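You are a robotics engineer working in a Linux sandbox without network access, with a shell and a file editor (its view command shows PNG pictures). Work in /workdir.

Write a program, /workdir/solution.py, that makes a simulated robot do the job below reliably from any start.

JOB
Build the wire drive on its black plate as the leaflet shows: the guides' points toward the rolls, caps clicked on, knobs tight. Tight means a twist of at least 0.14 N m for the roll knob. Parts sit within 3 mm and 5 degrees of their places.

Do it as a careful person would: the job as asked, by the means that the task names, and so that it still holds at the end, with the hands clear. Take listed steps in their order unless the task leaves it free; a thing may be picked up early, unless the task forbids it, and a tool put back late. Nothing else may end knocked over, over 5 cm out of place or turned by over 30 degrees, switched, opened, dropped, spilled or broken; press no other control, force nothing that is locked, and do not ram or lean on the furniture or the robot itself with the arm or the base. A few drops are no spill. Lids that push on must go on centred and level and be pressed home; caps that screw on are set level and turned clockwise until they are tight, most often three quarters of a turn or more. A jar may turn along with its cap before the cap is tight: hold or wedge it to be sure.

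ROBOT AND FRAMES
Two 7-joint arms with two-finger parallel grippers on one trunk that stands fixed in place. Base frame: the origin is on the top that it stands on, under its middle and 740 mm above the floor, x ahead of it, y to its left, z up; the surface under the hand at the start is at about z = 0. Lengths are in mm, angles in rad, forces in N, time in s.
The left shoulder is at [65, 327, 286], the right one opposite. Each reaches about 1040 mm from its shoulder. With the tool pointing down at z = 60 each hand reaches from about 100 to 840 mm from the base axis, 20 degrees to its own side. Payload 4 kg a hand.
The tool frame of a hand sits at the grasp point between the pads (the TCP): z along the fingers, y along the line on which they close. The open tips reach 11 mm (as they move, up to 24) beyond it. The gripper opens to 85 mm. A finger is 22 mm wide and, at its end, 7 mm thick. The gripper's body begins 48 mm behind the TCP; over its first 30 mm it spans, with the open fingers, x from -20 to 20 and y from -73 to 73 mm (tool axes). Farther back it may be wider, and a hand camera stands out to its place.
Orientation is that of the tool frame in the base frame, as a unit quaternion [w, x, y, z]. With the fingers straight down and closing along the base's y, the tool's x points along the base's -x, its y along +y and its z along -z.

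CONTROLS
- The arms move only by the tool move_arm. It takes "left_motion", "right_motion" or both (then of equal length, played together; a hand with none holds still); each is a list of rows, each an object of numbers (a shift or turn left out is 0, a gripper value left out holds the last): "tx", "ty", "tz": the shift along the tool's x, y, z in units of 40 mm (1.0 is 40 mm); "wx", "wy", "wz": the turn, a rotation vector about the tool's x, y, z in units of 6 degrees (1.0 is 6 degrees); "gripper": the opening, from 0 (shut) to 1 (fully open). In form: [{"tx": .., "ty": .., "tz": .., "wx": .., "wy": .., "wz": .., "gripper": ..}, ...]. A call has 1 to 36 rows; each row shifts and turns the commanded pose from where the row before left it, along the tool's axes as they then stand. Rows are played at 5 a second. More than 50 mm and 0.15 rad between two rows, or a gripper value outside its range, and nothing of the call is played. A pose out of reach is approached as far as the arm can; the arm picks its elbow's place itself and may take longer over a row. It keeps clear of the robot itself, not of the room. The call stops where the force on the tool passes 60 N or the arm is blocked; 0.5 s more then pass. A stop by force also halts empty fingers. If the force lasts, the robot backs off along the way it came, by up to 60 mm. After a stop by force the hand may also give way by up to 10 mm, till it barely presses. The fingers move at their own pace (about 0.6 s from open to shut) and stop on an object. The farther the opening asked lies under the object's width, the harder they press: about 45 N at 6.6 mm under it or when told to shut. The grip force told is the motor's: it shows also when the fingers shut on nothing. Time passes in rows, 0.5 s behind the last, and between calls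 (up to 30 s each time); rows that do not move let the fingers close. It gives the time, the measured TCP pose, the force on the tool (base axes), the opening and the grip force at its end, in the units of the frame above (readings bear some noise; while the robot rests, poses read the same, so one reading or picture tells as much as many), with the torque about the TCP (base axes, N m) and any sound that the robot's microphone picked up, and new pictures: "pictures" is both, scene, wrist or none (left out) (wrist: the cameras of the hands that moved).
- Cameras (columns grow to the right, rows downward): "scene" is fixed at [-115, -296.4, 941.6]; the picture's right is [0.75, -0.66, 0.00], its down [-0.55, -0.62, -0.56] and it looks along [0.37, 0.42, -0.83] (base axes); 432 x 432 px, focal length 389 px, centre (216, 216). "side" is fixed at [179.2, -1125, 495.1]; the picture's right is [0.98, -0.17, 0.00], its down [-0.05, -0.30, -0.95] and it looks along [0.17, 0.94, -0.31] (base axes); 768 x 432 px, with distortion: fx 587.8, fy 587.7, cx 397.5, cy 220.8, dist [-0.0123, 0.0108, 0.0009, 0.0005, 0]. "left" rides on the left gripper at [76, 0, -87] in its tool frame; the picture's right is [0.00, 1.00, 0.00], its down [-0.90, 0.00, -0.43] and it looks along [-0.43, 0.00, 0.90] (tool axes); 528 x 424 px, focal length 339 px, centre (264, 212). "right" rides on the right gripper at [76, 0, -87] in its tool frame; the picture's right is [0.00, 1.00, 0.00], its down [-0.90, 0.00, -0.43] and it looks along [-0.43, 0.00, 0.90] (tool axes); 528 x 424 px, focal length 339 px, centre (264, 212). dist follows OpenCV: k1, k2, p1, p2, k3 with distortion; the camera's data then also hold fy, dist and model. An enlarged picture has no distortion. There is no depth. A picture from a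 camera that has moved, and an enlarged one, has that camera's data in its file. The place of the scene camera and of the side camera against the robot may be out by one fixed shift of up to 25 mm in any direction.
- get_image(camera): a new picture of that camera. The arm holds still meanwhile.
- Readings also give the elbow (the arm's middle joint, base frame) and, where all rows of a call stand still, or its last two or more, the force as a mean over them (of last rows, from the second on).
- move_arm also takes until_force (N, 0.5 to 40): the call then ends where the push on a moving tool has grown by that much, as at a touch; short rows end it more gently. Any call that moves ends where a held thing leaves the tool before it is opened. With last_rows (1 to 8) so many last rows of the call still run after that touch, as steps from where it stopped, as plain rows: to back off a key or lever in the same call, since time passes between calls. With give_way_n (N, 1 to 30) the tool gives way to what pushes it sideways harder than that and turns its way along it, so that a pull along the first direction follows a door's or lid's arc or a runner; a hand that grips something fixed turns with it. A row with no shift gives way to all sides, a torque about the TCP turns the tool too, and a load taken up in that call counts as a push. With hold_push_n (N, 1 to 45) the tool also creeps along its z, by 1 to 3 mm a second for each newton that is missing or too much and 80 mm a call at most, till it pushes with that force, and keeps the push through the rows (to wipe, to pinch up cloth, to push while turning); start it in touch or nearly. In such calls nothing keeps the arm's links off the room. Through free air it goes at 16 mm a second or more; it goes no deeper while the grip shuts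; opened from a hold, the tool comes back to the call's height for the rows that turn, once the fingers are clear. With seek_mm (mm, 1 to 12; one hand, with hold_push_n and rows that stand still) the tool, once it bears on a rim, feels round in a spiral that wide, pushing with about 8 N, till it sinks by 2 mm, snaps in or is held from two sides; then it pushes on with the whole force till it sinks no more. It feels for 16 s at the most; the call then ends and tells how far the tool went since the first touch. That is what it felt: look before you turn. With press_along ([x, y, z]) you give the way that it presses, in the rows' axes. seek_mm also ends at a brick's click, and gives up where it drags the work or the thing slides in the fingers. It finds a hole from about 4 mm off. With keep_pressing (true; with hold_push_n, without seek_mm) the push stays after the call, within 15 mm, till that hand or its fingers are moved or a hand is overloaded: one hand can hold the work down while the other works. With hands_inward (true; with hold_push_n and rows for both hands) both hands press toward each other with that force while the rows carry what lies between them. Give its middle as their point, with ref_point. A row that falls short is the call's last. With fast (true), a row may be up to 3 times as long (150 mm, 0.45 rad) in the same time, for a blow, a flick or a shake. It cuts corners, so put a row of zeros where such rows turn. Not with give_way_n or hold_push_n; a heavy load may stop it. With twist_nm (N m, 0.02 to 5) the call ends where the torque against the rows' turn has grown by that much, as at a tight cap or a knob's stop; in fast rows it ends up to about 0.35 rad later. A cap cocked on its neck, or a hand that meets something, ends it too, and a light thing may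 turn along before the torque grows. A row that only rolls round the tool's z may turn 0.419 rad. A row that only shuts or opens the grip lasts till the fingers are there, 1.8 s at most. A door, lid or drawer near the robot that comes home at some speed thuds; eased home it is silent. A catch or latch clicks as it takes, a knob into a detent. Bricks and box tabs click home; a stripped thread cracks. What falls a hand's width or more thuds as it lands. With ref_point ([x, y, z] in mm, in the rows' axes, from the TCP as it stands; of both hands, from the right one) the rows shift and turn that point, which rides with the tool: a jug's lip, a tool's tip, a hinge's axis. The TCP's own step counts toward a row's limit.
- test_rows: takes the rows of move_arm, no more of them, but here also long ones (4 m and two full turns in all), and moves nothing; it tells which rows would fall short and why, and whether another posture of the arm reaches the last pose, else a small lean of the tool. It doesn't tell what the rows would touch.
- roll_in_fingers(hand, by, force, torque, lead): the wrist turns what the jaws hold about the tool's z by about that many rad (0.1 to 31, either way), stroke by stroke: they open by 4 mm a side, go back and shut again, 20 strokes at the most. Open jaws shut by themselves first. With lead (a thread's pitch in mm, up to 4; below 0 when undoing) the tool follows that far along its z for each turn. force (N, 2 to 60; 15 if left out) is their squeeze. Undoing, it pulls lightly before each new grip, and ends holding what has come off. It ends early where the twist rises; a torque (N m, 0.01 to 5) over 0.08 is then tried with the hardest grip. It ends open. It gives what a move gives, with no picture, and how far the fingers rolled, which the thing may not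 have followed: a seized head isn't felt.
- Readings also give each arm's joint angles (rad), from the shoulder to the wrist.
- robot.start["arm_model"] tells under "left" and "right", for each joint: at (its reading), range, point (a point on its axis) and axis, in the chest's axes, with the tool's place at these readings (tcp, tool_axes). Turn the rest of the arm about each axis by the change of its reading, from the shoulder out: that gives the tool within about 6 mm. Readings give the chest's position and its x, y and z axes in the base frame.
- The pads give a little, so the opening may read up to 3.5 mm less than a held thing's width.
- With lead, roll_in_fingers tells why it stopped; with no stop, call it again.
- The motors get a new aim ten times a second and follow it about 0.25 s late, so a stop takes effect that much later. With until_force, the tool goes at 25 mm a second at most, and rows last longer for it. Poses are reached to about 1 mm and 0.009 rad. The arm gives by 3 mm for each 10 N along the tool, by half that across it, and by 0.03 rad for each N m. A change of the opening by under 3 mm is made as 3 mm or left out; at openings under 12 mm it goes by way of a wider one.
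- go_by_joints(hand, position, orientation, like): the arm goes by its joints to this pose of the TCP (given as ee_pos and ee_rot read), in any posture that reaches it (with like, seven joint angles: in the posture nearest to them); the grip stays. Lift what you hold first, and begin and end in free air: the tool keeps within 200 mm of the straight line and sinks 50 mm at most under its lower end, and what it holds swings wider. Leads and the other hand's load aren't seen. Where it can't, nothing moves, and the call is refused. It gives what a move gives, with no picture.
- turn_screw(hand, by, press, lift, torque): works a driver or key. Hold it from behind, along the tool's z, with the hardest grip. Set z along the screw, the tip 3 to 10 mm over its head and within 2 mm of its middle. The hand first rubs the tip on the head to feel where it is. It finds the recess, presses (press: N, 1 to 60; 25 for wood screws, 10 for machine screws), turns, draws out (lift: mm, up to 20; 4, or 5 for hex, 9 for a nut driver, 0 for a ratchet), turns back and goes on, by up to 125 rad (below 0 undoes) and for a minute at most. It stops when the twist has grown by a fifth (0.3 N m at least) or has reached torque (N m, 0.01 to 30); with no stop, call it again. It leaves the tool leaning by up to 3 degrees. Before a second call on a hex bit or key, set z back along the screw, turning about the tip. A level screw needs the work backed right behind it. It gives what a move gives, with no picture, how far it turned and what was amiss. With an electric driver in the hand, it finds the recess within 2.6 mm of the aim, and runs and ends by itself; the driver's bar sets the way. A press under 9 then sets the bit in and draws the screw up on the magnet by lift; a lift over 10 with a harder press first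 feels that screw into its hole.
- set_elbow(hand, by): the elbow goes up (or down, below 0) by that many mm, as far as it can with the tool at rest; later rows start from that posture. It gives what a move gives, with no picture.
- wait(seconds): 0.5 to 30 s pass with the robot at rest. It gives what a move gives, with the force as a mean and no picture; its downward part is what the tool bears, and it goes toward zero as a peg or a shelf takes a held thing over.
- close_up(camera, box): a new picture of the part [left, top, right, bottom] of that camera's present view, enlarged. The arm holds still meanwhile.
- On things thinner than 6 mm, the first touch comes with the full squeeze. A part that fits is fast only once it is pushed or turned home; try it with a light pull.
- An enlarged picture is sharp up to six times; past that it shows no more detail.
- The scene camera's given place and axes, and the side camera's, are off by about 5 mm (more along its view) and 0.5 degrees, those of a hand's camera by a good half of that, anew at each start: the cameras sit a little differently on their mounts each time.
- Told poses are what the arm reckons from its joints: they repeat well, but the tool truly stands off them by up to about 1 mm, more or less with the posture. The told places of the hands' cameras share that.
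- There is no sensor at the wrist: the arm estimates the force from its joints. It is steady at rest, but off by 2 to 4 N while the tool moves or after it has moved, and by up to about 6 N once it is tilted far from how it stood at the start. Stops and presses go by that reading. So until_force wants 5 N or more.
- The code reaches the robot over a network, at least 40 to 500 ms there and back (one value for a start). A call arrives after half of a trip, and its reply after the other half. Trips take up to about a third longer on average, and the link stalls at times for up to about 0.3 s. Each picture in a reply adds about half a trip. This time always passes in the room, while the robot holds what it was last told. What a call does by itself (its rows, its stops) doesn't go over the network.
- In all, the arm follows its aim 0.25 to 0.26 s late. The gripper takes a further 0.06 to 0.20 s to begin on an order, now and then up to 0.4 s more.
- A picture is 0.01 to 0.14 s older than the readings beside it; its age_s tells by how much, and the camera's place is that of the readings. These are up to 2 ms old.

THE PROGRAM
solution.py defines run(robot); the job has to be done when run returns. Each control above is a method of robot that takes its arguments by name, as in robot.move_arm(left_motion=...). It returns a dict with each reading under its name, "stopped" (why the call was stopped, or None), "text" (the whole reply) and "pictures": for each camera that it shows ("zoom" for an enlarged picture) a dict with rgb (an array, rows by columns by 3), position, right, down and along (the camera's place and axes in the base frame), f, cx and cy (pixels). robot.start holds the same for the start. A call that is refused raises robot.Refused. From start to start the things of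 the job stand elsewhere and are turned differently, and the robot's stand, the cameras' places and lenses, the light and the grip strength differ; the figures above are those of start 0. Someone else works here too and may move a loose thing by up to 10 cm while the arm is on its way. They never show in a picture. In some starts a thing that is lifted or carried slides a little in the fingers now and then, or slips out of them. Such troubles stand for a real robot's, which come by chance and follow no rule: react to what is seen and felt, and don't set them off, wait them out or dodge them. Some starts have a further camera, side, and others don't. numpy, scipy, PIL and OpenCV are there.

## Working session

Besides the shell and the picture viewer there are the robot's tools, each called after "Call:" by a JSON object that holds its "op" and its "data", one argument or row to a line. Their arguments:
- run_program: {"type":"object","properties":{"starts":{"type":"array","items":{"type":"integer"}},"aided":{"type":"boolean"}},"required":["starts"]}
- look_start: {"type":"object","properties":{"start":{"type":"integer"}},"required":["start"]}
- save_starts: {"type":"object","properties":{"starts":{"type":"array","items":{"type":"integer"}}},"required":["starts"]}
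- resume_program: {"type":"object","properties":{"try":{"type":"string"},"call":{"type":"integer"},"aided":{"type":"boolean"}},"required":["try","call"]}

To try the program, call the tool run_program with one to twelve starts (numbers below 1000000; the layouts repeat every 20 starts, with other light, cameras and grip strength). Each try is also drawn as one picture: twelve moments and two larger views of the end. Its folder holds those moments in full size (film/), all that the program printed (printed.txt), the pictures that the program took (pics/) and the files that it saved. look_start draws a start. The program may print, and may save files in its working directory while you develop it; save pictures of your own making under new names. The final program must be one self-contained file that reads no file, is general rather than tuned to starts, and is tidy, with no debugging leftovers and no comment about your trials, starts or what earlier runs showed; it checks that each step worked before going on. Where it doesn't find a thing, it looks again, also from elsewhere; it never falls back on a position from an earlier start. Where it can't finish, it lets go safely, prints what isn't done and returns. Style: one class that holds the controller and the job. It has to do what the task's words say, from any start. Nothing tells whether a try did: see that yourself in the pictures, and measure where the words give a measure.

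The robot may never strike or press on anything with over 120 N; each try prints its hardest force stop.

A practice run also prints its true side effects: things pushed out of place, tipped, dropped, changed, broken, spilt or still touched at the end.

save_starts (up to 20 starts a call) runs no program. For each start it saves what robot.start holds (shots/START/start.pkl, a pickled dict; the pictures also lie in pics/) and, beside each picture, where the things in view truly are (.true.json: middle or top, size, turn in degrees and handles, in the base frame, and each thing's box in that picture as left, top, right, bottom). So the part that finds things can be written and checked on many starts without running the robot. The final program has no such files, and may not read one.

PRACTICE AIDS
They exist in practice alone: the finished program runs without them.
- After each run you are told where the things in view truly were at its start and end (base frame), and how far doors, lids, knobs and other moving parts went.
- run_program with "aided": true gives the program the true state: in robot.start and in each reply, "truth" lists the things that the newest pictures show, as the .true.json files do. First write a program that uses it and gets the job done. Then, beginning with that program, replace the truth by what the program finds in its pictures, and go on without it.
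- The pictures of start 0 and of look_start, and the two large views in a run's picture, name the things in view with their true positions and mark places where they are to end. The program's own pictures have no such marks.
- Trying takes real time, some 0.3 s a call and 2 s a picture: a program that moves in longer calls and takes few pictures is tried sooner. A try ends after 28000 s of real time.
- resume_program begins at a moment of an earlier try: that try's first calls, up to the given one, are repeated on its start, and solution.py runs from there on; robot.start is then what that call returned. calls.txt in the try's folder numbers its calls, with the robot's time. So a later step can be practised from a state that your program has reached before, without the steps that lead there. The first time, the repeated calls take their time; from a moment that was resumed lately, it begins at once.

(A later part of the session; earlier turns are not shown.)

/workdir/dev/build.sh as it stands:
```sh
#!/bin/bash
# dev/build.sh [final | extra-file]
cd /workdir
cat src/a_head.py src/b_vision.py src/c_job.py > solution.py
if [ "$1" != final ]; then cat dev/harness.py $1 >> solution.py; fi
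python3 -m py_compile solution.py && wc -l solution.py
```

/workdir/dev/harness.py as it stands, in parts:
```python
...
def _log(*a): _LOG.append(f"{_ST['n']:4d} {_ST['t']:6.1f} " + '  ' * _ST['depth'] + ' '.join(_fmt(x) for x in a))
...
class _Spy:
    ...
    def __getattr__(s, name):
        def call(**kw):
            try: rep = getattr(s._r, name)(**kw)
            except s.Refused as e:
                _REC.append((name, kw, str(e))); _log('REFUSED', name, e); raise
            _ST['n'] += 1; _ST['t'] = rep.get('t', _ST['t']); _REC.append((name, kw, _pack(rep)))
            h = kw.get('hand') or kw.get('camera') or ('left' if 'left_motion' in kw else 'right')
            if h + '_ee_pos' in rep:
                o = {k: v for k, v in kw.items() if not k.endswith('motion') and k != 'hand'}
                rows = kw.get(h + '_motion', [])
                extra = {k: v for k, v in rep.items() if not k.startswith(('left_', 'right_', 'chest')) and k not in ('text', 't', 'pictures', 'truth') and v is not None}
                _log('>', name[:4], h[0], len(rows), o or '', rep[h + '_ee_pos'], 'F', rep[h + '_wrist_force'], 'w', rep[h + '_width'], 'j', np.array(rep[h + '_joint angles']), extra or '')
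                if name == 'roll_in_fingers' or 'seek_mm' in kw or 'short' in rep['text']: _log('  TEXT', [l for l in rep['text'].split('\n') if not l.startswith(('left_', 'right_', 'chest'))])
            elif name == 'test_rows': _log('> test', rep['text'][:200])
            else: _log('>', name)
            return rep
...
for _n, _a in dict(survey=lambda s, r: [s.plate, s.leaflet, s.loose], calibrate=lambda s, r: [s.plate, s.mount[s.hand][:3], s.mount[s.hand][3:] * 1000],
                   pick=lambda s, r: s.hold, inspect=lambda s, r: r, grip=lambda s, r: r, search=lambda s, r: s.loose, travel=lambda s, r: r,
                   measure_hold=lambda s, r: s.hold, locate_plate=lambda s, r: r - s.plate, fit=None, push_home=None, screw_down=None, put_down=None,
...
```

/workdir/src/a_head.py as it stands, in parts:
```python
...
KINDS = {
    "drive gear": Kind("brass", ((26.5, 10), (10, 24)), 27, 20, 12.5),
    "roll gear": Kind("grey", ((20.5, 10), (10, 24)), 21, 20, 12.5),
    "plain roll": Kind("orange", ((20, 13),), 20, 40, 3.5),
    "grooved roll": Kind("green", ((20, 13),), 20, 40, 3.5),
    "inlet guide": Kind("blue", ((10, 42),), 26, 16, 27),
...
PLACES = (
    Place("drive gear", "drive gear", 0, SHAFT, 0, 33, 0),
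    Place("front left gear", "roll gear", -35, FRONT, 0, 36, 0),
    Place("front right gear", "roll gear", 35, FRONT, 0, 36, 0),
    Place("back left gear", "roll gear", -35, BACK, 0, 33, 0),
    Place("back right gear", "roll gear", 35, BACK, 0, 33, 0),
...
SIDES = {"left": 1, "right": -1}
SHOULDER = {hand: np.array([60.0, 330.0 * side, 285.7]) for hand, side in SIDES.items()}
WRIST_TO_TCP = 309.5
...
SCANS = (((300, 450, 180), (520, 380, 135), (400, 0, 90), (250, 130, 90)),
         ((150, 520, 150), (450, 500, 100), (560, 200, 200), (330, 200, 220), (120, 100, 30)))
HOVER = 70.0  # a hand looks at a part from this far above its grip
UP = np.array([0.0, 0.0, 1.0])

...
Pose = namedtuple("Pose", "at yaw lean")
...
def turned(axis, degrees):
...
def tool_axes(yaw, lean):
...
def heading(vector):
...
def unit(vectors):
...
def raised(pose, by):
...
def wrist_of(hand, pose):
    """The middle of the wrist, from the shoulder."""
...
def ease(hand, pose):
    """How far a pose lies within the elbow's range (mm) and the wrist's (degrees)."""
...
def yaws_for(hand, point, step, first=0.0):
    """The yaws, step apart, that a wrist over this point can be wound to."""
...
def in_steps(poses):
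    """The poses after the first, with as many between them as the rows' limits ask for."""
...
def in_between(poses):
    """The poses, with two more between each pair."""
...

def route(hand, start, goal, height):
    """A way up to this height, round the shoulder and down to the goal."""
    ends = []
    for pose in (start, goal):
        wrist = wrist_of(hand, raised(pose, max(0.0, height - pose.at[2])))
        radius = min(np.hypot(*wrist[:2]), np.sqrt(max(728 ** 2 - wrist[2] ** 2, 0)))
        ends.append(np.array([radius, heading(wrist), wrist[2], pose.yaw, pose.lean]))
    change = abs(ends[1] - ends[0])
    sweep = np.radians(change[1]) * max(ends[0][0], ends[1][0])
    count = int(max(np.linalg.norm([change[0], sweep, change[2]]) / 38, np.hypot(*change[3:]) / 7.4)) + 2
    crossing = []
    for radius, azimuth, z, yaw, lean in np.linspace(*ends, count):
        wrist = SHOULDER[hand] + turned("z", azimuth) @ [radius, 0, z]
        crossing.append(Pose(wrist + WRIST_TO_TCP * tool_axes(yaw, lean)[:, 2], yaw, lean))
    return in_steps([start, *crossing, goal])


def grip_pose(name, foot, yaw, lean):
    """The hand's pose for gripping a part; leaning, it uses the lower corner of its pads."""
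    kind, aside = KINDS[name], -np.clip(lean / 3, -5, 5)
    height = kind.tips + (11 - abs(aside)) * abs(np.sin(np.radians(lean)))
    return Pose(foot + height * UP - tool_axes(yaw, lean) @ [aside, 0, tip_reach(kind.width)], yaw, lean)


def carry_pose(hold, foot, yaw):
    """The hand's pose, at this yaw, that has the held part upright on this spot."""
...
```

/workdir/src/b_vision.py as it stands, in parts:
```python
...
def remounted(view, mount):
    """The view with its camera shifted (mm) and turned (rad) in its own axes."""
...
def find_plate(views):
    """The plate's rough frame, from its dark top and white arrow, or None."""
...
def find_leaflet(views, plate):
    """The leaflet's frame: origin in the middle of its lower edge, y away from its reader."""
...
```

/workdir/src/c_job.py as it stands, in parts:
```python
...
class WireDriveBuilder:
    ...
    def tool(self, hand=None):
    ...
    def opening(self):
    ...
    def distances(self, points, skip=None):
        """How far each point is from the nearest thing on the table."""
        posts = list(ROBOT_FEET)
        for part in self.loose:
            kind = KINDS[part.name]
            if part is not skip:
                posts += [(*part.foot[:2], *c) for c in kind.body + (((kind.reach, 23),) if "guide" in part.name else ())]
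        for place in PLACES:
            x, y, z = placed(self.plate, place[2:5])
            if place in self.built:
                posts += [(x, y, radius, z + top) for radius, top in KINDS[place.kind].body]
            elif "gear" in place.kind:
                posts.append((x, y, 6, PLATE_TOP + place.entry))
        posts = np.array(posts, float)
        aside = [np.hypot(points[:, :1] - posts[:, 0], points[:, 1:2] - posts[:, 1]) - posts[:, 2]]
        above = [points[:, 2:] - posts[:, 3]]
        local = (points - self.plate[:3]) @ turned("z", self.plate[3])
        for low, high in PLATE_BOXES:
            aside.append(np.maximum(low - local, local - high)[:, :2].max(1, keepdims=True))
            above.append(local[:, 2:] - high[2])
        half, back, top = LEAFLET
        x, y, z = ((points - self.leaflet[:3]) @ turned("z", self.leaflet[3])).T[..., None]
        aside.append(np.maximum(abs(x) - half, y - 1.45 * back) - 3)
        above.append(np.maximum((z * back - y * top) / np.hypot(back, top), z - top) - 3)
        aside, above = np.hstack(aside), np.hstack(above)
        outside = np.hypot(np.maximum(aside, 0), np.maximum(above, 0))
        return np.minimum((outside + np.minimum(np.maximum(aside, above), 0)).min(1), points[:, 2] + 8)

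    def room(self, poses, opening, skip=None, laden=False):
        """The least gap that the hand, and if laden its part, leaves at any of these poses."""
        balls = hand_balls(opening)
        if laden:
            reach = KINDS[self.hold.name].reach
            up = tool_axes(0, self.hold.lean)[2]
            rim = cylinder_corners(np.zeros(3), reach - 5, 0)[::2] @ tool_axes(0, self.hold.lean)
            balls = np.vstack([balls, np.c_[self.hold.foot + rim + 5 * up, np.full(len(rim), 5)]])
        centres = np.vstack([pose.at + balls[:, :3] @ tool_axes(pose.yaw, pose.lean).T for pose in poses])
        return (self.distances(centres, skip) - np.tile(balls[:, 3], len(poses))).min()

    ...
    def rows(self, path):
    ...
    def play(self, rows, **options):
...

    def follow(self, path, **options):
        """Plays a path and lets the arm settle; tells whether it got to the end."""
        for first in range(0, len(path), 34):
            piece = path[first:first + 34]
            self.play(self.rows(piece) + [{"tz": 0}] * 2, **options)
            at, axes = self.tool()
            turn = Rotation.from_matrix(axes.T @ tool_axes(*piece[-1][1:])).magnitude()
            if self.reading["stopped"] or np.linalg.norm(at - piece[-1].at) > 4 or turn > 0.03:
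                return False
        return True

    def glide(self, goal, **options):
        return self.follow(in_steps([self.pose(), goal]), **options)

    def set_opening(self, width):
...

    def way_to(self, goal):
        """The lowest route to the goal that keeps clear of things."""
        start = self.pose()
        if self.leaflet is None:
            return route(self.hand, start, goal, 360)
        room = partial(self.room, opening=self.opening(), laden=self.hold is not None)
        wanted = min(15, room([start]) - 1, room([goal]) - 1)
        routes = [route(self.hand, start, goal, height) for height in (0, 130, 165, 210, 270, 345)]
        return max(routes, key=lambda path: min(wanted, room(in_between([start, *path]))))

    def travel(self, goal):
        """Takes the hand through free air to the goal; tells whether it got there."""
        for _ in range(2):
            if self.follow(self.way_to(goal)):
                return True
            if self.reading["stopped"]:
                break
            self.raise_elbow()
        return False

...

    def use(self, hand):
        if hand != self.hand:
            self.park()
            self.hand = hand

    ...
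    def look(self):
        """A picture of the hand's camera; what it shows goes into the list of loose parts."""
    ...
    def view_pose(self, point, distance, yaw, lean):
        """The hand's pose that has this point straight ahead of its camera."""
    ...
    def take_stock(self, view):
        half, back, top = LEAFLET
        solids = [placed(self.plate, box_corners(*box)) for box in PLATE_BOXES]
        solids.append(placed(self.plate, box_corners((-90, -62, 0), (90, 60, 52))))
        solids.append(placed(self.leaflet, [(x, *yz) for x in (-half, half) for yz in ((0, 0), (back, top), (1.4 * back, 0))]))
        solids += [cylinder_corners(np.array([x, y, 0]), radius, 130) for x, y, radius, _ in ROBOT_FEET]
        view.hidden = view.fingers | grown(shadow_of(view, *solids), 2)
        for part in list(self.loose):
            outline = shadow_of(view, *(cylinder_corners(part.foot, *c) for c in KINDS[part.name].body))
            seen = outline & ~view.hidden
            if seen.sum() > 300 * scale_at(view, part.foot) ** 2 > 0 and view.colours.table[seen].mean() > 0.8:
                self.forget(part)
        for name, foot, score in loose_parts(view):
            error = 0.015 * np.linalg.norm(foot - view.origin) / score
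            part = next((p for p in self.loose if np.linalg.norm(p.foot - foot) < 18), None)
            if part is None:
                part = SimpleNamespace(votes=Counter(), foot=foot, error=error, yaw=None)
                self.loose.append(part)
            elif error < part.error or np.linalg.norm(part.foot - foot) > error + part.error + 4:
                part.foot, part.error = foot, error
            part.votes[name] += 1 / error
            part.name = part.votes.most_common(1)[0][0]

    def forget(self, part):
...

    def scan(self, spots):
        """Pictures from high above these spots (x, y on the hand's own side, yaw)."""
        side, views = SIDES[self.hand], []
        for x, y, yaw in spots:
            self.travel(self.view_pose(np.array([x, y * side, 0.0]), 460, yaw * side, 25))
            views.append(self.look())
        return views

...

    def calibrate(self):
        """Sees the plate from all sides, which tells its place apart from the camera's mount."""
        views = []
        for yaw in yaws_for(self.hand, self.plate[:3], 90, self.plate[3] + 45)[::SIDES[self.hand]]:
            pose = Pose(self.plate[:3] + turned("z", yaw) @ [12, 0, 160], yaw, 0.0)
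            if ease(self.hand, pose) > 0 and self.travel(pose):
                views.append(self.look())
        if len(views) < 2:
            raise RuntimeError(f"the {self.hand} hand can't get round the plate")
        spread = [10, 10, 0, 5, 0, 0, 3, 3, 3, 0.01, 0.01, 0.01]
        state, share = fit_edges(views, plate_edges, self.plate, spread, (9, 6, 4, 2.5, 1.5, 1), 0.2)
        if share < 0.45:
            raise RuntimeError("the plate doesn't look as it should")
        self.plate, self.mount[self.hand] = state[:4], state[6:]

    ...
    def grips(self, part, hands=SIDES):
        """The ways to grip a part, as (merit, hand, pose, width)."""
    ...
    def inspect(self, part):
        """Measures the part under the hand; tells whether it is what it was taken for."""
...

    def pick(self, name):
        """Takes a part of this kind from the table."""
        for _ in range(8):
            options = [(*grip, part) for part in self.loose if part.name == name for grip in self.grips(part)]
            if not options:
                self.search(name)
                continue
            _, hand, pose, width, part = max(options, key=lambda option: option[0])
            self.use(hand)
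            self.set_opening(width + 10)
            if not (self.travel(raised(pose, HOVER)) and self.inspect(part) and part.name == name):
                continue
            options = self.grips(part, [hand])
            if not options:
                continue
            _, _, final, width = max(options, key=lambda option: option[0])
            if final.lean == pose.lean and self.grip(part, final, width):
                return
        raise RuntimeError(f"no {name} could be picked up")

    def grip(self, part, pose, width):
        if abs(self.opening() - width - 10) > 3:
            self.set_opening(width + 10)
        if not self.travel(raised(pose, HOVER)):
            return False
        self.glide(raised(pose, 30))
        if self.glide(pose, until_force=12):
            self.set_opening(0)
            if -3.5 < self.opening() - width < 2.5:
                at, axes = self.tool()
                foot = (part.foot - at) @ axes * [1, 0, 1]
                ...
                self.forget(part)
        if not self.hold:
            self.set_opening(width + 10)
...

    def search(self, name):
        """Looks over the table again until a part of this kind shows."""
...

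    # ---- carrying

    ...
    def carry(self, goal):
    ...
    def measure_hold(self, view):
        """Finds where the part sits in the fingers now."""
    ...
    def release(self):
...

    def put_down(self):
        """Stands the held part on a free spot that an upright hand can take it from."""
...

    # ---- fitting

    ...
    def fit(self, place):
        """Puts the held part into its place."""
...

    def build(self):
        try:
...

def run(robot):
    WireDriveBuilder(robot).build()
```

Call:
{"op": "run_program", "data": {
  "starts": [0]
}}

```text
start 0: the program ran to its end; ended at 167 s after 87 calls; force stops 0; side effects: none; picture: runs/010_start0/film.png
truly, at the start (base frame, mm): drive gear middle [203.0, 44.0, 12.0], turned 70.0 degrees; roll gear middle [382.0, 409.0, 12.0], turned -43.0 degrees; grooved feed roll middle [422.0, -119.0, 7.0], turned 32.0 degrees; roll gear middle [280.0, 545.0, 12.0], turned 132.0 degrees; grooved feed roll middle [114.0, -76.0, 7.0], turned -138.0 degrees; roll gear middle [153.0, 138.0, 12.0], turned 49.0 degrees; plain feed roll middle [552.0, -204.0, 7.0], turned 137.0 degrees; roll gear middle [456.0, 219.0, 12.0], turned 84.0 degrees; plain feed roll middle [139.0, -216.0, 7.0], turned 78.0 degrees; inlet wire guide middle [276.0, 319.0, 21.0], turned 89.0 degrees; middle wire guide middle [555.0, 386.0, 21.0], turned 71.0 degrees; outlet wire guide middle [229.0, 142.0, 21.0], turned -172.0 degrees; roll knob middle [290.0, -129.0, 14.0], turned -48.0 degrees; roll knob middle [410.0, -314.0, 14.0], turned 60.0 degrees; axle cap middle [353.0, -86.0, 8.0], turned -173.0 degrees; axle cap middle [189.0, -41.0, 8.0], turned -24.0 degrees
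truly, at the end (base frame, mm): drive gear middle [113.0, 60.0, 12.0], turned 69.0 degrees; roll gear middle [382.0, 409.0, 12.0], turned -43.0 degrees; grooved feed roll middle [422.0, -119.0, 7.0], turned 32.0 degrees; roll gear middle [280.0, 545.0, 12.0], turned 132.0 degrees; grooved feed roll middle [114.0, -76.0, 7.0], turned -138.0 degrees; roll gear middle [153.0, 138.0, 12.0], turned 49.0 degrees; plain feed roll middle [552.0, -204.0, 7.0], turned 137.0 degrees; roll gear middle [456.0, 219.0, 12.0], turned 84.0 degrees; plain feed roll middle [139.0, -216.0, 7.0], turned 78.0 degrees; inlet wire guide middle [276.0, 319.0, 21.0], turned 89.0 degrees; middle wire guide middle [555.0, 386.0, 21.0], turned 71.0 degrees; outlet wire guide middle [229.0, 142.0, 21.0], turned -172.0 degrees; roll knob middle [290.0, -129.0, 14.0], turned -48.0 degrees; roll knob middle [410.0, -314.0, 14.0], turned 60.0 degrees; axle cap middle [353.0, -86.0, 8.0], turned -173.0 degrees; axle cap middle [189.0, -41.0, 8.0], turned -24.0 degrees
Stopped: no drive gear could be picked up.
Not fitted: drive gear, front left gear, front right gear, back left gear, back right gear, left plain roll, right plain roll, left grooved roll, right grooved roll, inlet guide, middle guide, outlet guide, left cap, right cap, drive gear's cap, left knob, right knob
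calls 87 t 167.1 cpu 7 troubles [' no drive gear could be picked up']
```

```bash
cd /workdir; cut -c1-230 runs/010_start0/log.txt | head -150
```

```text
   0    0.0 SURVEY
   1    1.5   > move l 4  [418.30 346.50 372.00] F [0.40 -0.70 -0.40] w 85.00 j [ 2.08 -0.72  1.23  1.56  0.69  1.8   2.37] {"left joints allow a turn about the tool's z of": [0.873, -6.109]}
   1    1.5   TRAVEL P(380.0,330.0,380.0,y60.0,l0.0)
   2    4.5     > move l 11  [379.80 330.40 380.30] F [-0.20 -1.90 0.70] w 85.00 j [ 1.81 -0.41  1.31  1.64  0.4   1.62  1.59] {"left joints allow a turn about the tool's z of": [2.094, -5.061]}
   2    4.5     = True
   3    6.0   > set_ l 0 {'by': 300} [380.00 330.50 380.10] F [-1.10 -0.40 0.00] w 85.00 j [ 1.64 -0.21  1.42  1.64  0.21  1.54  1.86] {'left hand out of reach, approached as far as the arm can': 'row 1'}
   3    6.0   TRAVEL P(175.0,640.0,300.0,y180.0,l0.0)
   4   11.0     > move l 21  [174.20 638.80 299.40] F [0.50 -0.90 0.70] w 85.00 j [ 0.67 -0.2   1.73  1.84  0.21  1.27  1.  ] {"left joints allow a turn about the tool's z of": [3.142, -4.189]}
   4   11.0     = True
   5   12.6   > move r 4  [450.40 -91.60 361.00] F [1.30 1.90 -1.30] w 85.00 j [ 0.22  0.39 -0.51  1.24  0.19  1.55  2.44] {"right joints allow a turn about the tool's z of": [5.934, -0.698]}
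   5   12.6   TRAVEL P(380.0,-330.0,380.0,y-60.0,l0.0)
   6   15.5     > move r 11  [379.80 -329.60 379.10] F [1.00 0.20 -0.60] w 85.00 j [-0.21  0.02 -0.22  1.61  0.01  1.51  2.09] {"right joints allow a turn about the tool's z of": [5.061, -0.873]}
   6   15.5     = True
   7   16.6   > set_ r 0 {'by': 300} [380.00 -329.50 379.00] F [1.00 0.20 -0.50] w 85.00 j [-0.21  0.02 -0.22  1.61  0.01  1.51  2.09] {'right hand out of reach, approached as far as the arm can': 'row 1'}
   7   16.6   TRAVEL P(175.0,-640.0,300.0,y-180.0,l0.0)
   8   21.6     > move r 21  [175.50 -640.00 300.60] F [0.40 -0.30 1.00] w 85.00 j [-0.82  0.07  0.43  1.81 -0.03  1.27  1.26] {"right joints allow a turn about the tool's z of": [4.363, -1.745]}
   8   21.6     = True
   8   21.6   TRAVEL P(270.7,-450.7,348.8,y-180.0,l25.0)
   9   24.7     > move r 12  [270.90 -451.20 348.30] F [1.50 0.40 0.90] w 85.00 j [-0.68 -0.42  0.16  2.12 -0.27  1.15  0.91] {"right joints allow a turn about the tool's z of": [5.236, -4.189]}
   9   24.7     = True
  10   24.7   > get_image
  10   24.7   TRAVEL P(499.8,-401.2,348.8,y-135.0,l25.0)
  11   28.5     > move r 13  [500.10 -401.40 349.70] F [2.50 0.40 0.90] w 85.00 j [-0.37  0.18  0.09  1.61 -0.46  1.23  1.38] {"right joints allow a turn about the tool's z of": [4.538, -1.745]}
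  11   28.5     = True
  12   28.5   > get_image
  12   28.5   TRAVEL P(400.7,-29.3,348.8,y-90.0,l25.0)
  13   32.6     > move r 15  [401.40 -28.80 348.90] F [1.00 1.20 -0.90] w 85.00 j [ 0.2   0.19 -0.32  1.61 -0.35  1.14  1.18] {"right joints allow a turn about the tool's z of": [4.363, -3.316]}
  13   32.6     = True
  14   32.6   > get_image
  14   32.6   TRAVEL P(250.7,-159.3,348.8,y-90.0,l25.0)
  15   35.7     > move r 10  [249.70 -158.90 350.00] F [1.20 1.40 0.30] w 85.00 j [ 0.   -0.27 -0.14  2.03 -0.48  1.35  1.54] {"right joints allow a turn about the tool's z of": [5.411, -1.745]}
  15   35.7     = True
  16   35.7   > get_image
  16   35.7   TRAVEL P(175.0,-640.0,300.0,y-180.0,l0.0)
  17   43.1     > move r 31  [175.10 -639.80 299.80] F [0.70 0.50 -1.30] w 85.00 j [-0.68  0.07  0.58  1.83 -0.04  1.26  1.28] {"right joints allow a turn about the tool's z of": [4.363, -1.745]}
  17   43.1     = True
  17   43.1   TRAVEL P(271.7,449.4,349.4,y180.0,l25.0)
  18   46.3     > move l 12  [271.20 448.70 348.70] F [2.70 -0.90 -0.10] w 85.00 j [ 0.04 -0.54  0.48  2.13  0.07  1.11  0.42] {"left joints allow a turn about the tool's z of": [4.189, -5.236]}
  18   46.3     = True
  19   46.3   > get_image
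  19   46.3   TRAVEL P(499.5,399.6,349.4,y135.0,l25.0)
  20   50.1     > move l 13  [500.10 401.80 350.10] F [2.10 -1.30 0.20] w 85.00 j [ 0.38  0.26  1.06  1.64 -0.67  1.36  1.58] {"left joints allow a turn about the tool's z of": [1.571, -5.061]}
  20   50.1     = True
  21   50.1   > get_image
  21   50.1   TRAVEL P(399.4,28.3,349.4,y90.0,l25.0)
  22   54.8     > move l 18  [398.80 28.10 350.80] F [0.80 -0.40 -1.20] w 85.00 j [ 1.05  0.2   0.72  1.64 -0.57  1.25  1.38] {"left joints allow a turn about the tool's z of": [1.745, -4.887]}
  22   54.8     = True
  23   54.8   > get_image
  23   54.8   TRAVEL P(249.4,158.3,349.4,y90.0,l25.0)
  24   57.9     > move l 10  [249.10 157.90 349.30] F [0.90 -1.30 -1.60] w 85.00 j [ 1.05 -0.37  0.55  2.06 -0.21  1.19  1.11] {"left joints allow a turn about the tool's z of": [3.84, -4.712]}
  24   57.9     = True
  25   57.9   > get_image
  25   57.9   CALIBRATE
  25   57.9     TRAVEL P(384.5,96.5,210.0,y45.0,l0.0)
  26   62.2       > move l 10  [385.50 97.20 209.80] F [0.40 -2.00 -0.40] w 85.00 j [ 1.13  0.36  0.69  1.82 -0.26  1.04  2.  ] {"left joints allow a turn about the tool's z of": [1.222, -5.934]}
  26   62.2       = True
  27   62.2     > get_image
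  27   62.2     TRAVEL P(367.5,96.5,210.0,y135.0,l0.0)
  28   66.5       > move l 15  [367.20 96.60 210.40] F [1.50 -1.10 -0.70] w 85.00 j [ 1.44  0.44  1.11  1.87 -0.44  1.1   0.62] {"left joints allow a turn about the tool's z of": [2.793, -4.363]}
  28   66.5       = True
  29   66.5     > get_image
  29   66.5     TRAVEL P(367.5,79.5,210.0,y225.0,l0.0)
  30   70.8       > move l 15  [367.90 79.50 210.00] F [1.30 -0.20 -0.50] w 85.00 j [ 1.6   0.71  1.51  1.85 -0.74  1.32 -0.67] {"left joints allow a turn about the tool's z of": [4.363, -2.793]}
  30   70.8       = True
  31   70.8     > get_image
  31   70.8     fit_edges plate [375.71  89.52  50.   -90.4    0.     0.  ] d [-0.29  1.52  0.   -0.4 ] share 0.81
  31   70.8     = [[375.71  89.52  50.   -90.4 ] [0.25 1.08 0.17] [-5.76  1.51  0.66]]
  31   70.8   TRAVEL P(175.0,640.0,300.0,y180.0,l0.0)
  32   76.8     > move l 23  [171.10 639.20 301.60] F [0.70 -1.20 -0.40] w 85.00 j [-0.04  0.12  1.33  1.84 -0.12  1.27  1.4 ] {"left joints allow a turn about the tool's z of": [1.745, -5.585]}
  33   77.8     > set_ l 0 {'by': 300} [171.30 639.20 301.50] F [0.70 -1.30 -0.30] w 85.00 j [-0.04  0.12  1.33  1.84 -0.12  1.27  1.4 ] {'left hand out of reach, approached as far as the arm can': 'row 1'}
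  34   79.2     > move l 3  [174.80 640.00 300.40] F [1.30 -1.10 -1.50] w 85.00 j [-0.06  0.14  1.32  1.83 -0.14  1.28  1.42] {"left joints allow a turn about the tool's z of": [1.745, -5.585]}
  34   79.2     = True
  34   79.2   CALIBRATE
  34   79.2     TRAVEL P(384.1,81.0,210.0,y-45.4,l0.0)
  35   86.4       > move r 32  [384.40 81.00 210.10] F [1.30 0.70 0.20] w 85.00 j [ 0.7   0.61 -0.34  1.36  0.21  1.2   1.29] {"right joints allow a turn about the tool's z of": [5.236, -2.269]}
  35   86.4       = True
  36   86.4     > get_image
  36   86.4     TRAVEL P(367.2,81.1,210.0,y-135.4,l0.0)
  37   90.6       > move r 15  [367.70 81.10 209.80] F [1.50 1.40 0.30] w 85.00 j [ 0.94  0.56  0.02  1.41 -0.02  1.17 -0.13] {"right joints allow a turn about the tool's z of": [3.665, -4.014]}
  37   90.6       = True
  38   90.6     > get_image
  38   90.6     TRAVEL P(367.3,98.1,210.0,y-225.4,l0.0)
  39   94.9       > move r 15  [366.80 98.50 209.20] F [1.40 -0.10 0.50] w 85.00 j [ 1.19  0.61  0.41  1.37 -0.25  1.21 -1.54] {"right joints allow a turn about the tool's z of": [2.094, -5.585]}
  39   94.9       = True
  40   94.9     > get_image
  40   94.9     fit_edges plate [375.8   90.11  50.   -89.86   0.     0.  ] d [0.09 0.59 0.   0.54] share 0.94
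  40   94.9     = [[375.8   90.11  50.   -89.86] [ 3.15 -0.65  4.13] [ 6.96  3.45 -0.71]]
  40   94.9   = [[375.8   90.11  50.   -89.86] [506.   82.    0.  -87.5] [<middle guide [555.1 386.9]> <roll gear [278.7 546.7]> <roll gear [453.7 216.6]> <roll gear [380.9 410.5]> <outlet guide [231.8 143.7]> <roll gear [152.7 13
  40   94.9 PICK drive gear
  41   98.1   > move r 1  [366.80 98.50 209.20] F [1.30 -0.10 0.50] w 30.00 j [ 1.19  0.61  0.41  1.37 -0.25  1.21 -1.54] {"right joints allow a turn about the tool's z of": [2.094, -5.585]}
  41   98.1   TRAVEL P(203.4,45.5,106.3,y-225.0,l0.0)
  42  100.5     > move r 8  [203.80 45.30 106.50] F [1.00 1.00 0.20] w 30.00 j [ 1.49  0.51  0.39  1.96 -0.28  0.72 -1.71] {"right joints allow a turn about the tool's z of": [1.745, -6.109]}
  42  100.5     = True
  42  100.5   INSPECT <drive gear [203.4  45.5]>
  43  100.5     > get_image
  44  100.5     > close_up
  44  100.5     fit_edges drive gear [203.42  44.07   0.12  70.69   0.     0.  ] d [-0.36  0.24  0.12 -1.31  0.    0.  ] share 1.00
  44  100.5     = True
  44  100.5   GRIP <drive gear [203.4  44.1]> P(203.4,44.1,36.3,y-225.0,l0.0) 20
  44  100.5     TRAVEL P(203.4,44.1,106.3,y-225.0,l0.0)
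  45  103.0       > move r 3  [203.20 44.20 106.50] F [1.40 1.10 0.00] w 30.00 j [ 1.49  0.51  0.39  1.97 -0.28  0.72 -1.72] {"right joints allow a turn about the tool's z of": [1.745, -6.109]}
  45  103.0       = True
  46  104.5     > move r 4  [203.70 43.40 66.20] F [0.60 0.60 -0.30] w 30.00 j [ 1.44  0.59  0.34  1.99 -0.33  0.62 -1.66] {"right joints allow a turn about the tool's z of": [1.92, -6.109]}
  47  106.9     > move r 3 {'until_force': 12} [203.20 44.10 36.40] F [0.90 1.00 -0.10] w 30.00 j [ 1.42  0.65  0.3   2.02 -0.37  0.53 -1.63] {"right joints allow a turn about the tool's z of": [1.92, -6.109]}
  48  108.2     > move r 1  [203.20 44.20 36.40] F [1.00 1.00 -0.20] w 0.00 j [ 1.42  0.65  0.3   2.02 -0.37  0.53 -1.63] {"right joints allow a turn about the tool's z of": [1.92, -6.109]}
  49  109.6     > move r 1  [203.30 44.20 36.40] F [1.00 1.00 -0.10] w 30.00 j [ 1.42  0.65  0.3   2.02 -0.37  0.53 -1.63] {"right joints allow a turn about the tool's z of": [1.92, -6.109]}
  50  111.1     > move r 4  [203.80 44.00 106.20] F [0.60 1.80 0.10] w 30.00 j [ 1.49  0.51  0.39  1.96 -0.28  0.72 -1.71] {"right joints allow a turn about the tool's z of": [1.745, -6.109]}
  50  111.1     = False
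  51  112.2   > move r 1  [203.80 43.90 106.00] F [0.60 1.80 0.00] w 30.00 j [ 1.49  0.51  0.39  1.96 -0.28  0.72 -1.71] {"right joints allow a turn about the tool's z of": [1.745, -6.109]}
  51  112.2   TRAVEL P(203.4,44.1,106.3,y-225.0,l0.0)
  52  113.5     > move r 3  [202.70 44.70 105.90] F [0.60 1.80 0.30] w 30.00 j [ 1.49  0.51  0.39  1.96 -0.28  0.73 -1.71] {"right joints allow a turn about the tool's z of": [1.745, -6.109]}
  52  113.5     = True
  52  113.5   INSPECT <drive gear [203.4  44.1]>
  53  113.5     > get_image
  53  113.5     FORGET <drive gear [203.4  44.1]>
  53  113.5     = False
  53  113.5   SEARCH drive gear
  53  113.5     TRAVEL P(270.7,-450.7,348.8,y-180.0,l25.0)
  54  120.9       > move r 30  [268.80 -450.60 350.40] F [1.50 -0.40 -0.20] w 30.00 j [ 0.51 -0.72  0.56  2.13  0.38  1.21 -0.05] {"right joints allow a turn about the tool's z of": [5.236, -4.189]}
  54  120.9       = True
  55  120.9     > get_image
  55  120.9     TRAVEL P(499.8,-401.2,348.8,y-135.0,l25.0)
  56  124.4       > move r 11  [500.20 -400.30 348.70] F [1.10 0.30 1.30] w 30.00 j [ 1.71 -0.67  1.46  1.64  0.44  1.21  0.56] {"right joints allow a turn about the tool's z of": [4.363, -3.142]}
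  56  124.4       = True
  57  124.4     > get_image
  57  124.4     TRAVEL P(400.7,-29.3,348.8,y-90.0,l25.0)
  58  128.2       > move r 12  [401.10 -29.60 350.00] F [1.80 0.20 0.30] w 30.00 j [ 2.58 -0.6   1.52  1.64  0.39  1.15  0.51] {"right joints allow a turn about the tool's z of": [4.189, -3.142]}
  58  128.2       = True
  59  128.2     > get_image
  59  128.2     = [<middle guide [555.1 386.9]> <roll gear [278.7 546.7]> <roll gear [453.7 216.6]> <roll gear [380.9 410.5]> <outlet guide [230.8 143. ]> <roll gear [152.7 139.1]> <roll gear [442.8 708.9]> <plain roll [ 552.5 -20
  60  129.9   > move r 1  [401.30 -29.80 350.00] F [1.80 0.20 0.30] w 30.00 j [ 2.58 -0.6   1.52  1.64  0.39  1.15  0.51] {"right joints allow a turn about the tool's z of": [4.189, -3.142]}
  60  129.9   TRAVEL P(112.6,60.2,106.3,y-105.0,l0.0)
  61  132.5     > move r 14  [315.50 43.20 238.80] F [1.40 0.40 -0.90] w 30.00 j [ 3.06 -0.72  1.61  1.84  0.8   1.09 -0.2 ] {'right hand out of reach, approached as far as the arm can': 'row 6 (row 6: joint 1 at its end (1 is at 
  61  132.5       TEXT [t: 132.5 right hand out of reach, approached as far as the arm can: row 6 (row 6: joint 1 at its end (1 is at the shoulder); short by 29.0 mm and 0.035 rad) right joints allow a turn about the tool's z of: 
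  62  133.6     > set_ r 0 {'by': 300} [315.50 43.00 239.00] F [1.20 0.60 -0.50] w 30.00 j [ 3.06 -0.7   1.64  1.84  0.77  1.07 -0.17] {'right hand out of reach, approached as far as the arm can': 'row 1'}
  63  134.5     > move r 9  [315.50 43.00 238.90] F [1.20 0.50 -0.50] w 30.00 j [ 3.06 -0.7   1.64  1.84  0.77  1.07 -0.17] {'right hand out of reach, approached as far as the arm can': 'row 1 (row 1: joint 1 at its end (1 is at t
  63  134.5       TEXT [t: 134.5 right hand out of reach, approached as far as the arm can: row 1 (row 1: joint 1 at its end (1 is at the shoulder); short by 32.0 mm and 0.035 rad) right joints allow a turn about the tool's z of: 
  64  135.6     > set_ r 0 {'by': 300} [315.50 43.00 238.90] F [1.20 0.60 -0.50] w 30.00 j [ 3.06 -0.7   1.64  1.84  0.77  1.07 -0.17] {'right hand out of reach, approached as far as the arm can': 'row 1'}
  64  135.6     = False
  65  136.7   > move r 1  [315.50 43.00 238.90] F [1.30 0.60 -0.60] w 30.00 j [ 3.06 -0.7   1.64  1.84  0.77  1.07 -0.17] {"right joints allow a turn about the tool's z of": [2.967, -3.316]}
  65  136.7   TRAVEL P(112.6,60.2,106.3,y-105.0,l0.0)
  66  137.7     > move r 9  [315.60 43.60 239.00] F [1.50 0.80 -0.80] w 30.00 j [ 3.06 -0.69  1.64  1.85  0.78  1.06 -0.19] {'right hand out of reach, approached as far as the arm can': 'row 1 (row 1: joint 1 at its end (1 is at t
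  66  137.7       TEXT [t: 137.7 right hand out of reach, approached as far as the arm can: row 1 (row 1: joint 1 at its end (1 is at the shoulder); short by 32.0 mm and 0.035 rad) right joints allow a turn about the tool's z of: 
  67  138.7     > set_ r 0 {'by': 300} [315.60 43.50 239.00] F [1.60 0.80 -0.80] w 30.00 j [ 3.06 -0.69  1.64  1.85  0.78  1.06 -0.19] {'right hand out of reach, approached as far as the arm can': 'row 1'}
  68  139.7     > move r 9  [315.60 43.50 239.00] F [1.60 0.80 -0.80] w 30.00 j [ 3.06 -0.69  1.64  1.85  0.78  1.06 -0.19] {'right hand out of reach, approached as far as the arm can': 'row 1 (row 1: joint 1 at its end (1 is at t
  68  139.7       TEXT [t: 139.7 right hand out of reach, approached as far as the arm can: row 1 (row 1: joint 1 at its end (1 is at the shoulder); short by 32.0 mm and 0.035 rad) right joints allow a turn about the tool's z of: 
  69  140.7     > set_ r 0 {'by': 300} [315.60 43.50 239.00] F [1.50 0.80 -0.80] w 30.00 j [ 3.06 -0.69  1.64  1.85  0.78  1.06 -0.19] {'right hand out of reach, approached as far as the arm can': 'row 1'}
  69  140.7     = False
  70  141.8   > move r 1  [315.60 43.50 239.00] F [1.50 0.80 -0.80] w 30.00 j [ 3.06 -0.69  1.64  1.85  0.78  1.06 -0.19] {"right joints allow a turn about the tool's z of": [2.967, -3.316]}
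  70  141.8   TRAVEL P(112.6,60.2,106.3,y-105.0,l0.0)
```

```bash
cd /workdir; python3 - <<'EOF'
s=open('src/a_head.py').read()
a=s.index('def route(hand'); b=s.index('def grip_pose')
s=s[:a]+'''def lifted(hand, pose, height):
    """The pose raised to at least this height, and drawn in where the arm is too short for that."""
    pose = raised(pose, max(0.0, height - pose.at[2]))
    wrist = wrist_of(hand, pose)
    excess = np.hypot(*wrist[:2]) - np.sqrt(max(722 ** 2 - wrist[2] ** 2, 0))
    return pose._replace(at=pose.at - max(excess, 0) * unit(wrist * [1, 1, 0]))


def route(hand, start, goal, height):
    """A way up to this height, round the shoulder and down to the goal."""
    ends = []
    for pose in (start, goal):
        wrist = wrist_of(hand, lifted(hand, pose, height))
        ends.append(np.array([np.hypot(*wrist[:2]), heading(wrist), wrist[2], pose.yaw, pose.lean]))
    change = abs(ends[1] - ends[0])
    sweep = np.radians(change[1]) * max(ends[0][0], ends[1][0])
    count = int(max(np.linalg.norm([change[0], sweep, change[2]]) / 38, np.hypot(*change[3:]) / 7.4)) + 2
    crossing = []
    for radius, azimuth, z, yaw, lean in np.linspace(*ends, count):
        wrist = SHOULDER[hand] + turned("z", azimuth) @ [radius, 0, z]
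        crossing.append(Pose(wrist + WRIST_TO_TCP * tool_axes(yaw, lean)[:, 2], yaw, lean))
    return in_steps([start, *crossing, goal])


'''+s[b:]
s=s.replace('''HOVER = 70.0  # a hand looks at a part from this far above its grip''','''HOVER = 70.0  # a hand looks at a part from this far above its grip
HIGH = 345.0  # at this height a hand is clear of everything on the table''')
open('src/a_head.py','w').write(s)

s=open('src/c_job.py').read()
a=s.index('    def follow(self'); b=s.index('    def glide(self')
s=s[:a]+'''    def follow(self, path, **options):
        """Plays a path and lets the arm settle; tells whether it got to the end."""
        for first in range(0, len(path), 34):
            self.play(self.rows(path[first:first + 34]) + [{"tz": 0}] * 2, **options)
            if self.reading["stopped"] or "out of reach" in self.reading["text"]:
                break
        return not self.reading["stopped"] and np.linalg.norm(self.tool()[0] - path[-1].at) < 8

'''+s[b:]
a=s.index('    def way_to(self'); b=s.index('    def use(self')
s=s[:a]+'''    def swing(self, goal):
        """Goes by the joints, high over the table, and arrives with the elbow up."""
        if self.pose().at[2] < HIGH - 20:
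            self.glide(lifted(self.hand, self.pose(), HIGH))
        goal, side = lifted(self.hand, goal, HIGH), SIDES[self.hand]
        azimuth = heading(wrist_of(self.hand, goal))
        like = np.radians([-side * azimuth, 10, 0, 95, 0, 75, 180 - side * (goal.yaw - azimuth)])
        orientation = np.roll(Rotation.from_matrix(tool_axes(goal.yaw, goal.lean)).as_quat(), 1)
        try:
            self.reading = self.robot.go_by_joints(hand=self.hand, position=goal.at.tolist(),
                                                   orientation=orientation.tolist(), like=like.tolist())
        except self.robot.Refused:
            self.follow(route(self.hand, self.pose(), goal, HIGH))

    def way_to(self, goal):
        """The lowest route to the goal that keeps clear of things."""
        start = self.pose()
        room = partial(self.room, opening=self.opening(), laden=self.hold is not None)
        wanted = min(15, room([start]) - 1, room([goal]) - 1)
        routes = [route(self.hand, start, goal, height) for height in (0, 130, 165, 210, 270, HIGH)]
        return max(routes, key=lambda path: min(wanted, room(in_between([start, *path]))))

    def travel(self, goal):
        """Takes the hand through free air to the goal; tells whether it got there."""
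        across = turned("z", heading(wrist_of(self.hand, self.pose())))[:, 1]
        if max(self.pose().at[2], goal.at[2]) > HIGH - 20:
            self.swing(goal)
        elif abs(across @ (self.reading[self.hand + "_elbow"] - SHOULDER[self.hand])) > 90:
            self.reading = self.robot.set_elbow(hand=self.hand, by=200)
        if self.follow([goal] if self.leaflet is None else self.way_to(goal)):
            return True
        if self.reading["stopped"] or self.leaflet is None:
            return False
        self.swing(goal)
        return self.follow(self.way_to(goal))

    def park(self):
        self.swing(Pose(np.array([220.0, 590.0 * SIDES[self.hand], HIGH]), 180.0 * SIDES[self.hand], 0.0))

'''+s[b:]
s=s.replace('''        if self.follow([goal] if self.leaflet is None else self.way_to(goal)):
            return True
        if self.reading["stopped"] or self.leaflet is None:
            return False
''','''        if self.follow(self.way_to(goal)):
            return True
        if self.reading["stopped"]:
            return False
''').replace("        if max(self.pose().at[2], goal.at[2]) > HIGH - 20:\n            self.swing(goal)","        if self.pose().at[2] > HIGH - 20:\n            self.swing(goal)")
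s=s.replace('''        return np.minimum((outside + np.minimum(np.maximum(aside, above), 0)).min(1), points[:, 2] + 8)''','''        return (outside + np.minimum(np.maximum(aside, above), 0)).min(1)''')
s=s.replace('''        return (self.distances(centres, skip) - np.tile(balls[:, 3], len(poses))).min()''','''        gaps = np.minimum(self.distances(centres, skip), centres[:, 2] + 12)
        return (gaps - np.tile(balls[:, 3], len(poses))).min()''')
a=s.index('    def scan(self'); b=s.index('    def calibrate(self')
s=s[:a]+'''    def scan(self, x, y, yaw):
        """A picture from high above this spot."""
        self.swing(self.view_pose(np.array([x, y, 0.0]), 460, yaw, 25))
        self.reading = self.robot.wait(seconds=0.5)
        return self.look()

    def survey(self):
        """Finds the plate, the leaflet and the parts, and learns how the cameras sit."""
        for self.hand in SIDES:
            self.glide(raised(self.pose(), 70))
            self.park()
        views = {hand: [] for hand in SIDES}
        for spots in SCANS:
            for hand, side in reversed(SIDES.items()):
                self.use(hand)
                views[hand] += [self.scan(x, side * y, side * yaw) for x, y, yaw in spots]
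            self.plate = find_plate(sum(views.values(), []))
            if self.plate is not None:
                break
        else:
            raise RuntimeError("the plate is nowhere to be seen")
        self.leaflet = find_leaflet(sum(views.values(), []), self.plate)
        for hand in SIDES:
            self.use(hand)
            self.calibrate()
        self.loose = []
        for hand in SIDES:
            for view in views[hand]:
                self.take_stock(remounted(view, self.mount[hand]))

'''+s[b:]
s=s.replace('''            pose = Pose(self.plate[:3] + turned("z", yaw) @ [12, 0, 160], yaw, 0.0)
            if ease(self.hand, pose) > 0 and self.travel(pose):
''','''            aside = 40 if len(views) % 2 else -40
            pose = Pose(self.plate[:3] + turned("z", yaw) @ [12, aside, 160], yaw, 0.0)
            if ease(self.hand, pose) > 0 and self.travel(pose):
                self.reading = self.robot.wait(seconds=0.5)
''')
s=s.replace('''            error = 0.015 *''','''            if not (-30 < foot[0] < 730 and abs(foot[1]) < 630):
                continue
            error = 0.015 *''')
a=s.index('    def pick(self'); b=s.index('    def grip(self')
s=s[:a]+'''    def best_grip(self, name):
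        options = [(*grip, part) for part in self.loose if part.name == name for grip in self.grips(part)]
        return max(options, key=lambda option: option[0], default=None)

    def pick(self, name):
        """Takes a part of this kind from the table."""
        _, hand, pose, width, part = self.best_grip(name) or self.search(name)
        self.use(hand)
        self.set_opening(width + 10)
        if not self.travel(raised(pose, HOVER)):
            self.forget(part)
            raise RuntimeError(f"the hand can't get to the {name}")
        if not self.inspect(part) or part.name != name:
            raise RuntimeError(f"the {name} isn't where it was seen")
        _, _, pose, width = max(self.grips(part, [hand]), key=lambda option: option[0], default=[None] * 4)
        if pose is None or not self.grip(part, pose, width):
            raise RuntimeError(f"the fingers missed the {name}")

'''+s[b:]
a=s.index('    def search(self'); b=s.index('    # ---- carrying')
s=s[:a]+'''    def look_round(self):
        """Looks over the table round the hand, from as high as it comes on the spot."""
        at = self.pose().at
        poses = [self.view_pose(at * [1, 1, 0], 340, yaw, 25) for yaw in yaws_for(self.hand, at, 30)]
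        poses = [pose for pose in poses if ease(self.hand, pose) > 20 and self.room([pose], self.opening()) > 25]
        if poses and self.travel(min(poses, key=lambda pose: abs(pose.yaw - self.pose().yaw))):
            self.look()

    def search(self, name):
        """Looks over the table again until a part of this kind can be gripped."""
        for spots, hand in itertools.product(SCANS, sorted(SIDES, key=lambda hand: hand != self.hand)):
            for x, y, yaw in spots:
                self.use(hand)
                self.scan(x, SIDES[hand] * y, SIDES[hand] * yaw)
                if grip := self.best_grip(name):
                    return grip
        raise LookupError(f"no {name} is to be seen within reach")

'''+s[b:]
a=s.index('    def put_down(self'); b=s.index('    # ---- fitting')
s=s[:a]+'''    def free_spot(self):
        """The nearest pose that stands the held part where an upright hand can take it again."""
        hold, now = self.hold, self.pose()
        spots = np.array([(x, y, 0.0) for x in range(140, 540, 20) for y in range(-480, 500, 20)])
        spots = spots[self.distances(spots + 5 * UP) > KINDS[hold.name].reach + 28]
        for spot in sorted(spots, key=lambda spot: np.linalg.norm(spot - now.at)):
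            if 290 < np.linalg.norm((spot - SHOULDER[self.hand])[:2]) < 600 and self.distances(spot[None] + 100 * UP) > 75:
                for yaw in sorted(yaws_for(self.hand, spot, 30), key=lambda yaw: abs(yaw - now.yaw)):
                    pose = carry_pose(hold, spot, yaw)
                    if ease(self.hand, pose) > 25 and self.room([pose, raised(pose, HOVER)], hold.width + 8) > 8:
                        return spot, pose
        raise RuntimeError(f"there is no free spot for the {hold.name}")

    def put_down(self):
        """Stands the held part on the table."""
        spot, pose = self.free_spot()
        self.carry(raised(pose, HOVER))
        self.measure_hold(self.look())
        spot, pose = self.free_spot()
        self.carry(raised(pose, HOVER))
        self.glide(raised(pose, 14))
        self.glide(raised(pose, -3), until_force=6)
        name = self.hold.name
        self.release()
        self.loose.append(SimpleNamespace(name=name, votes=Counter({name: 1}), foot=spot, error=3.0, yaw=None))
        self.glide(raised(pose, HOVER))

'''+s[b:]
a=s.index('    def build(self'); b=s.index('def run(')
s=s[:a]+'''    def install(self, place):
        """Fetches and fits one part, starting over where something goes wrong."""
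        for _ in range(8):
            try:
                self.pick(place.kind)
                if abs(self.hold.lean) > 6:
                    self.put_down()
                    continue
                return self.fit(place)
            except RuntimeError as trouble:
                print(f"Starting over with the {place.name}: {trouble}.")
                self.recover()
        raise LookupError(f"the {place.name} can't be fitted")

    def recover(self):
        if self.hold:
            self.glide(lifted(self.hand, self.pose(), 150))
            self.put_down()
        else:
            self.look_round()

    def build(self):
        try:
            self.survey()
            for place in PLACES:
                self.install(place)
        except (RuntimeError, LookupError, self.robot.Refused) as trouble:
            print(f"Stopped: {trouble}.")
            print("Not fitted:", ", ".join(place.name for place in PLACES if place not in self.built))
        self.park()


'''+s[b:]
open('src/c_job.py','w').write(s)
s=open('dev/harness.py').read()
s=s.replace("not k.startswith(('left_', 'right_', 'chest'))","not k.startswith(('left_', 'right_', 'chest', 'left joints', 'right joints'))")
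s=s.replace(""" or 'short' in rep['text']: _log('  TEXT', [l for l in rep['text'].split('\\n') if not l.startswith(('left_', 'right_', 'chest'))])""",""": _log('  TEXT', [l for l in rep['text'].split('\\n') if not l.startswith(('left_', 'right_', 'chest', 'left joints', 'right joints'))])""")
s=s.replace("'F', rep[h + '_wrist_force'], 'w', rep[h + '_width'], 'j', np.array(rep[h + '_joint angles']), extra or '')","'F', str(rep[h + '_wrist_force']).replace(',', ''), 'w', str(rep[h + '_width']), 'j', ' '.join(f'{x:.1f}' for x in rep[h + '_joint angles']), extra or '')")
s=s.replace("o or '', rep[h + '_ee_pos'],","'' if name == 'go_by_joints' else o or '', str(rep[h + '_ee_pos']).replace(',', ''),")
s=s.replace("travel=lambda s, r: r,","travel=None, look_round=None,")
open('dev/harness.py','w').write(s)
EOF
dev/build.sh
```

```text
1191 solution.py
```

Call:
{"op": "run_program", "data": {
  "starts": [0]
}}

```text
start 0: the program ran to its end; ended at 1162 s after 509 calls; force stops 0; side effects: none; picture: runs/011_start0/film.png
truly, at the start (base frame, mm): drive gear middle [203.0, 44.0, 12.0], turned 70.0 degrees; roll gear middle [382.0, 409.0, 12.0], turned -43.0 degrees; grooved feed roll middle [422.0, -119.0, 7.0], turned 32.0 degrees; roll gear middle [280.0, 545.0, 12.0], turned 132.0 degrees; grooved feed roll middle [114.0, -76.0, 7.0], turned -138.0 degrees; roll gear middle [153.0, 138.0, 12.0], turned 49.0 degrees; plain feed roll middle [552.0, -204.0, 7.0], turned 137.0 degrees; roll gear middle [456.0, 219.0, 12.0], turned 84.0 degrees; plain feed roll middle [139.0, -216.0, 7.0], turned 78.0 degrees; inlet wire guide middle [276.0, 319.0, 21.0], turned 89.0 degrees; middle wire guide middle [555.0, 386.0, 21.0], turned 71.0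 degrees; outlet wire guide middle [229.0, 142.0, 21.0], turned -172.0 degrees; roll knob middle [290.0, -129.0, 14.0], turned -48.0 degrees; roll knob middle [410.0, -314.0, 14.0], turned 60.0 degrees; axle cap middle [353.0, -86.0, 8.0], turned -173.0 degrees; axle cap middle [189.0, -41.0, 8.0], turned -24.0 degrees
truly, at the end (base frame, mm): drive gear middle [342.0, 90.0, 62.0], turned 90.0 degrees; roll gear middle [374.0, 125.0, 62.0], turned -43.0 degrees; grooved feed roll middle [422.0, -119.0, 7.0], turned 32.0 degrees; roll gear middle [414.0, 125.0, 62.0], turned 177.0 degrees; grooved feed roll middle [114.0, -76.0, 7.0], turned -138.0 degrees; roll gear middle [153.0, 138.0, 12.0], turned 49.0 degrees; plain feed roll middle [552.0, -204.0, 7.0], turned 137.0 degrees; roll gear middle [373.0, 55.0, 62.0], turned 114.0 degrees; plain feed roll middle [139.0, -216.0, 7.0], turned 78.0 degrees; inlet wire guide middle [276.0, 319.0, 21.0], turned 89.0 degrees; middle wire guide middle [555.0, 386.0, 21.0], turned 71.0 degrees; outlet wire guide middle [229.0, 142.0, 21.0], turned -172.0 degrees; roll knob middle [290.0, -129.0, 14.0], turned -48.0 degrees; roll knob middle [410.0, -314.0, 14.0], turned 60.0 degrees; axle cap middle [353.0, -86.0, 8.0], turned -173.0 degrees; axle cap middle [189.0, -41.0, 8.0], turned -24.0 degrees
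Starting over with the back right gear: the fingers missed the roll gear.
Starting over with the back right gear: the roll gear isn't where it was seen.
Starting over with the back right gear: the roll gear isn't where it was seen.
Starting over with the back right gear: the roll gear isn't where it was seen.
Starting over with the back right gear: the roll gear isn't where it was seen.
Starting over with the back right gear: the roll gear isn't where it was seen.
Starting over with the back right gear: the roll gear isn't where it was seen.
Starting over with the back right gear: the roll gear isn't where it was seen.
Stopped: the back right gear can't be fitted.
Not fitted: back right gear, left plain roll, right plain roll, left grooved roll, right grooved roll, inlet guide, middle guide, outlet guide, left cap, right cap, drive gear's cap, left knob, right knob
calls 509 t 1162.2 cpu 41 troubles [' the fingers missed the roll gear', " the roll gear isn't where it was seen", " the roll gear isn't where it was seen", " the roll gear isn't where it was seen", " the roll gear isn't where it was seen", " the roll gear isn't where it was seen", " the roll gear isn't where it was seen", " the roll gear isn't where it was seen"]
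```

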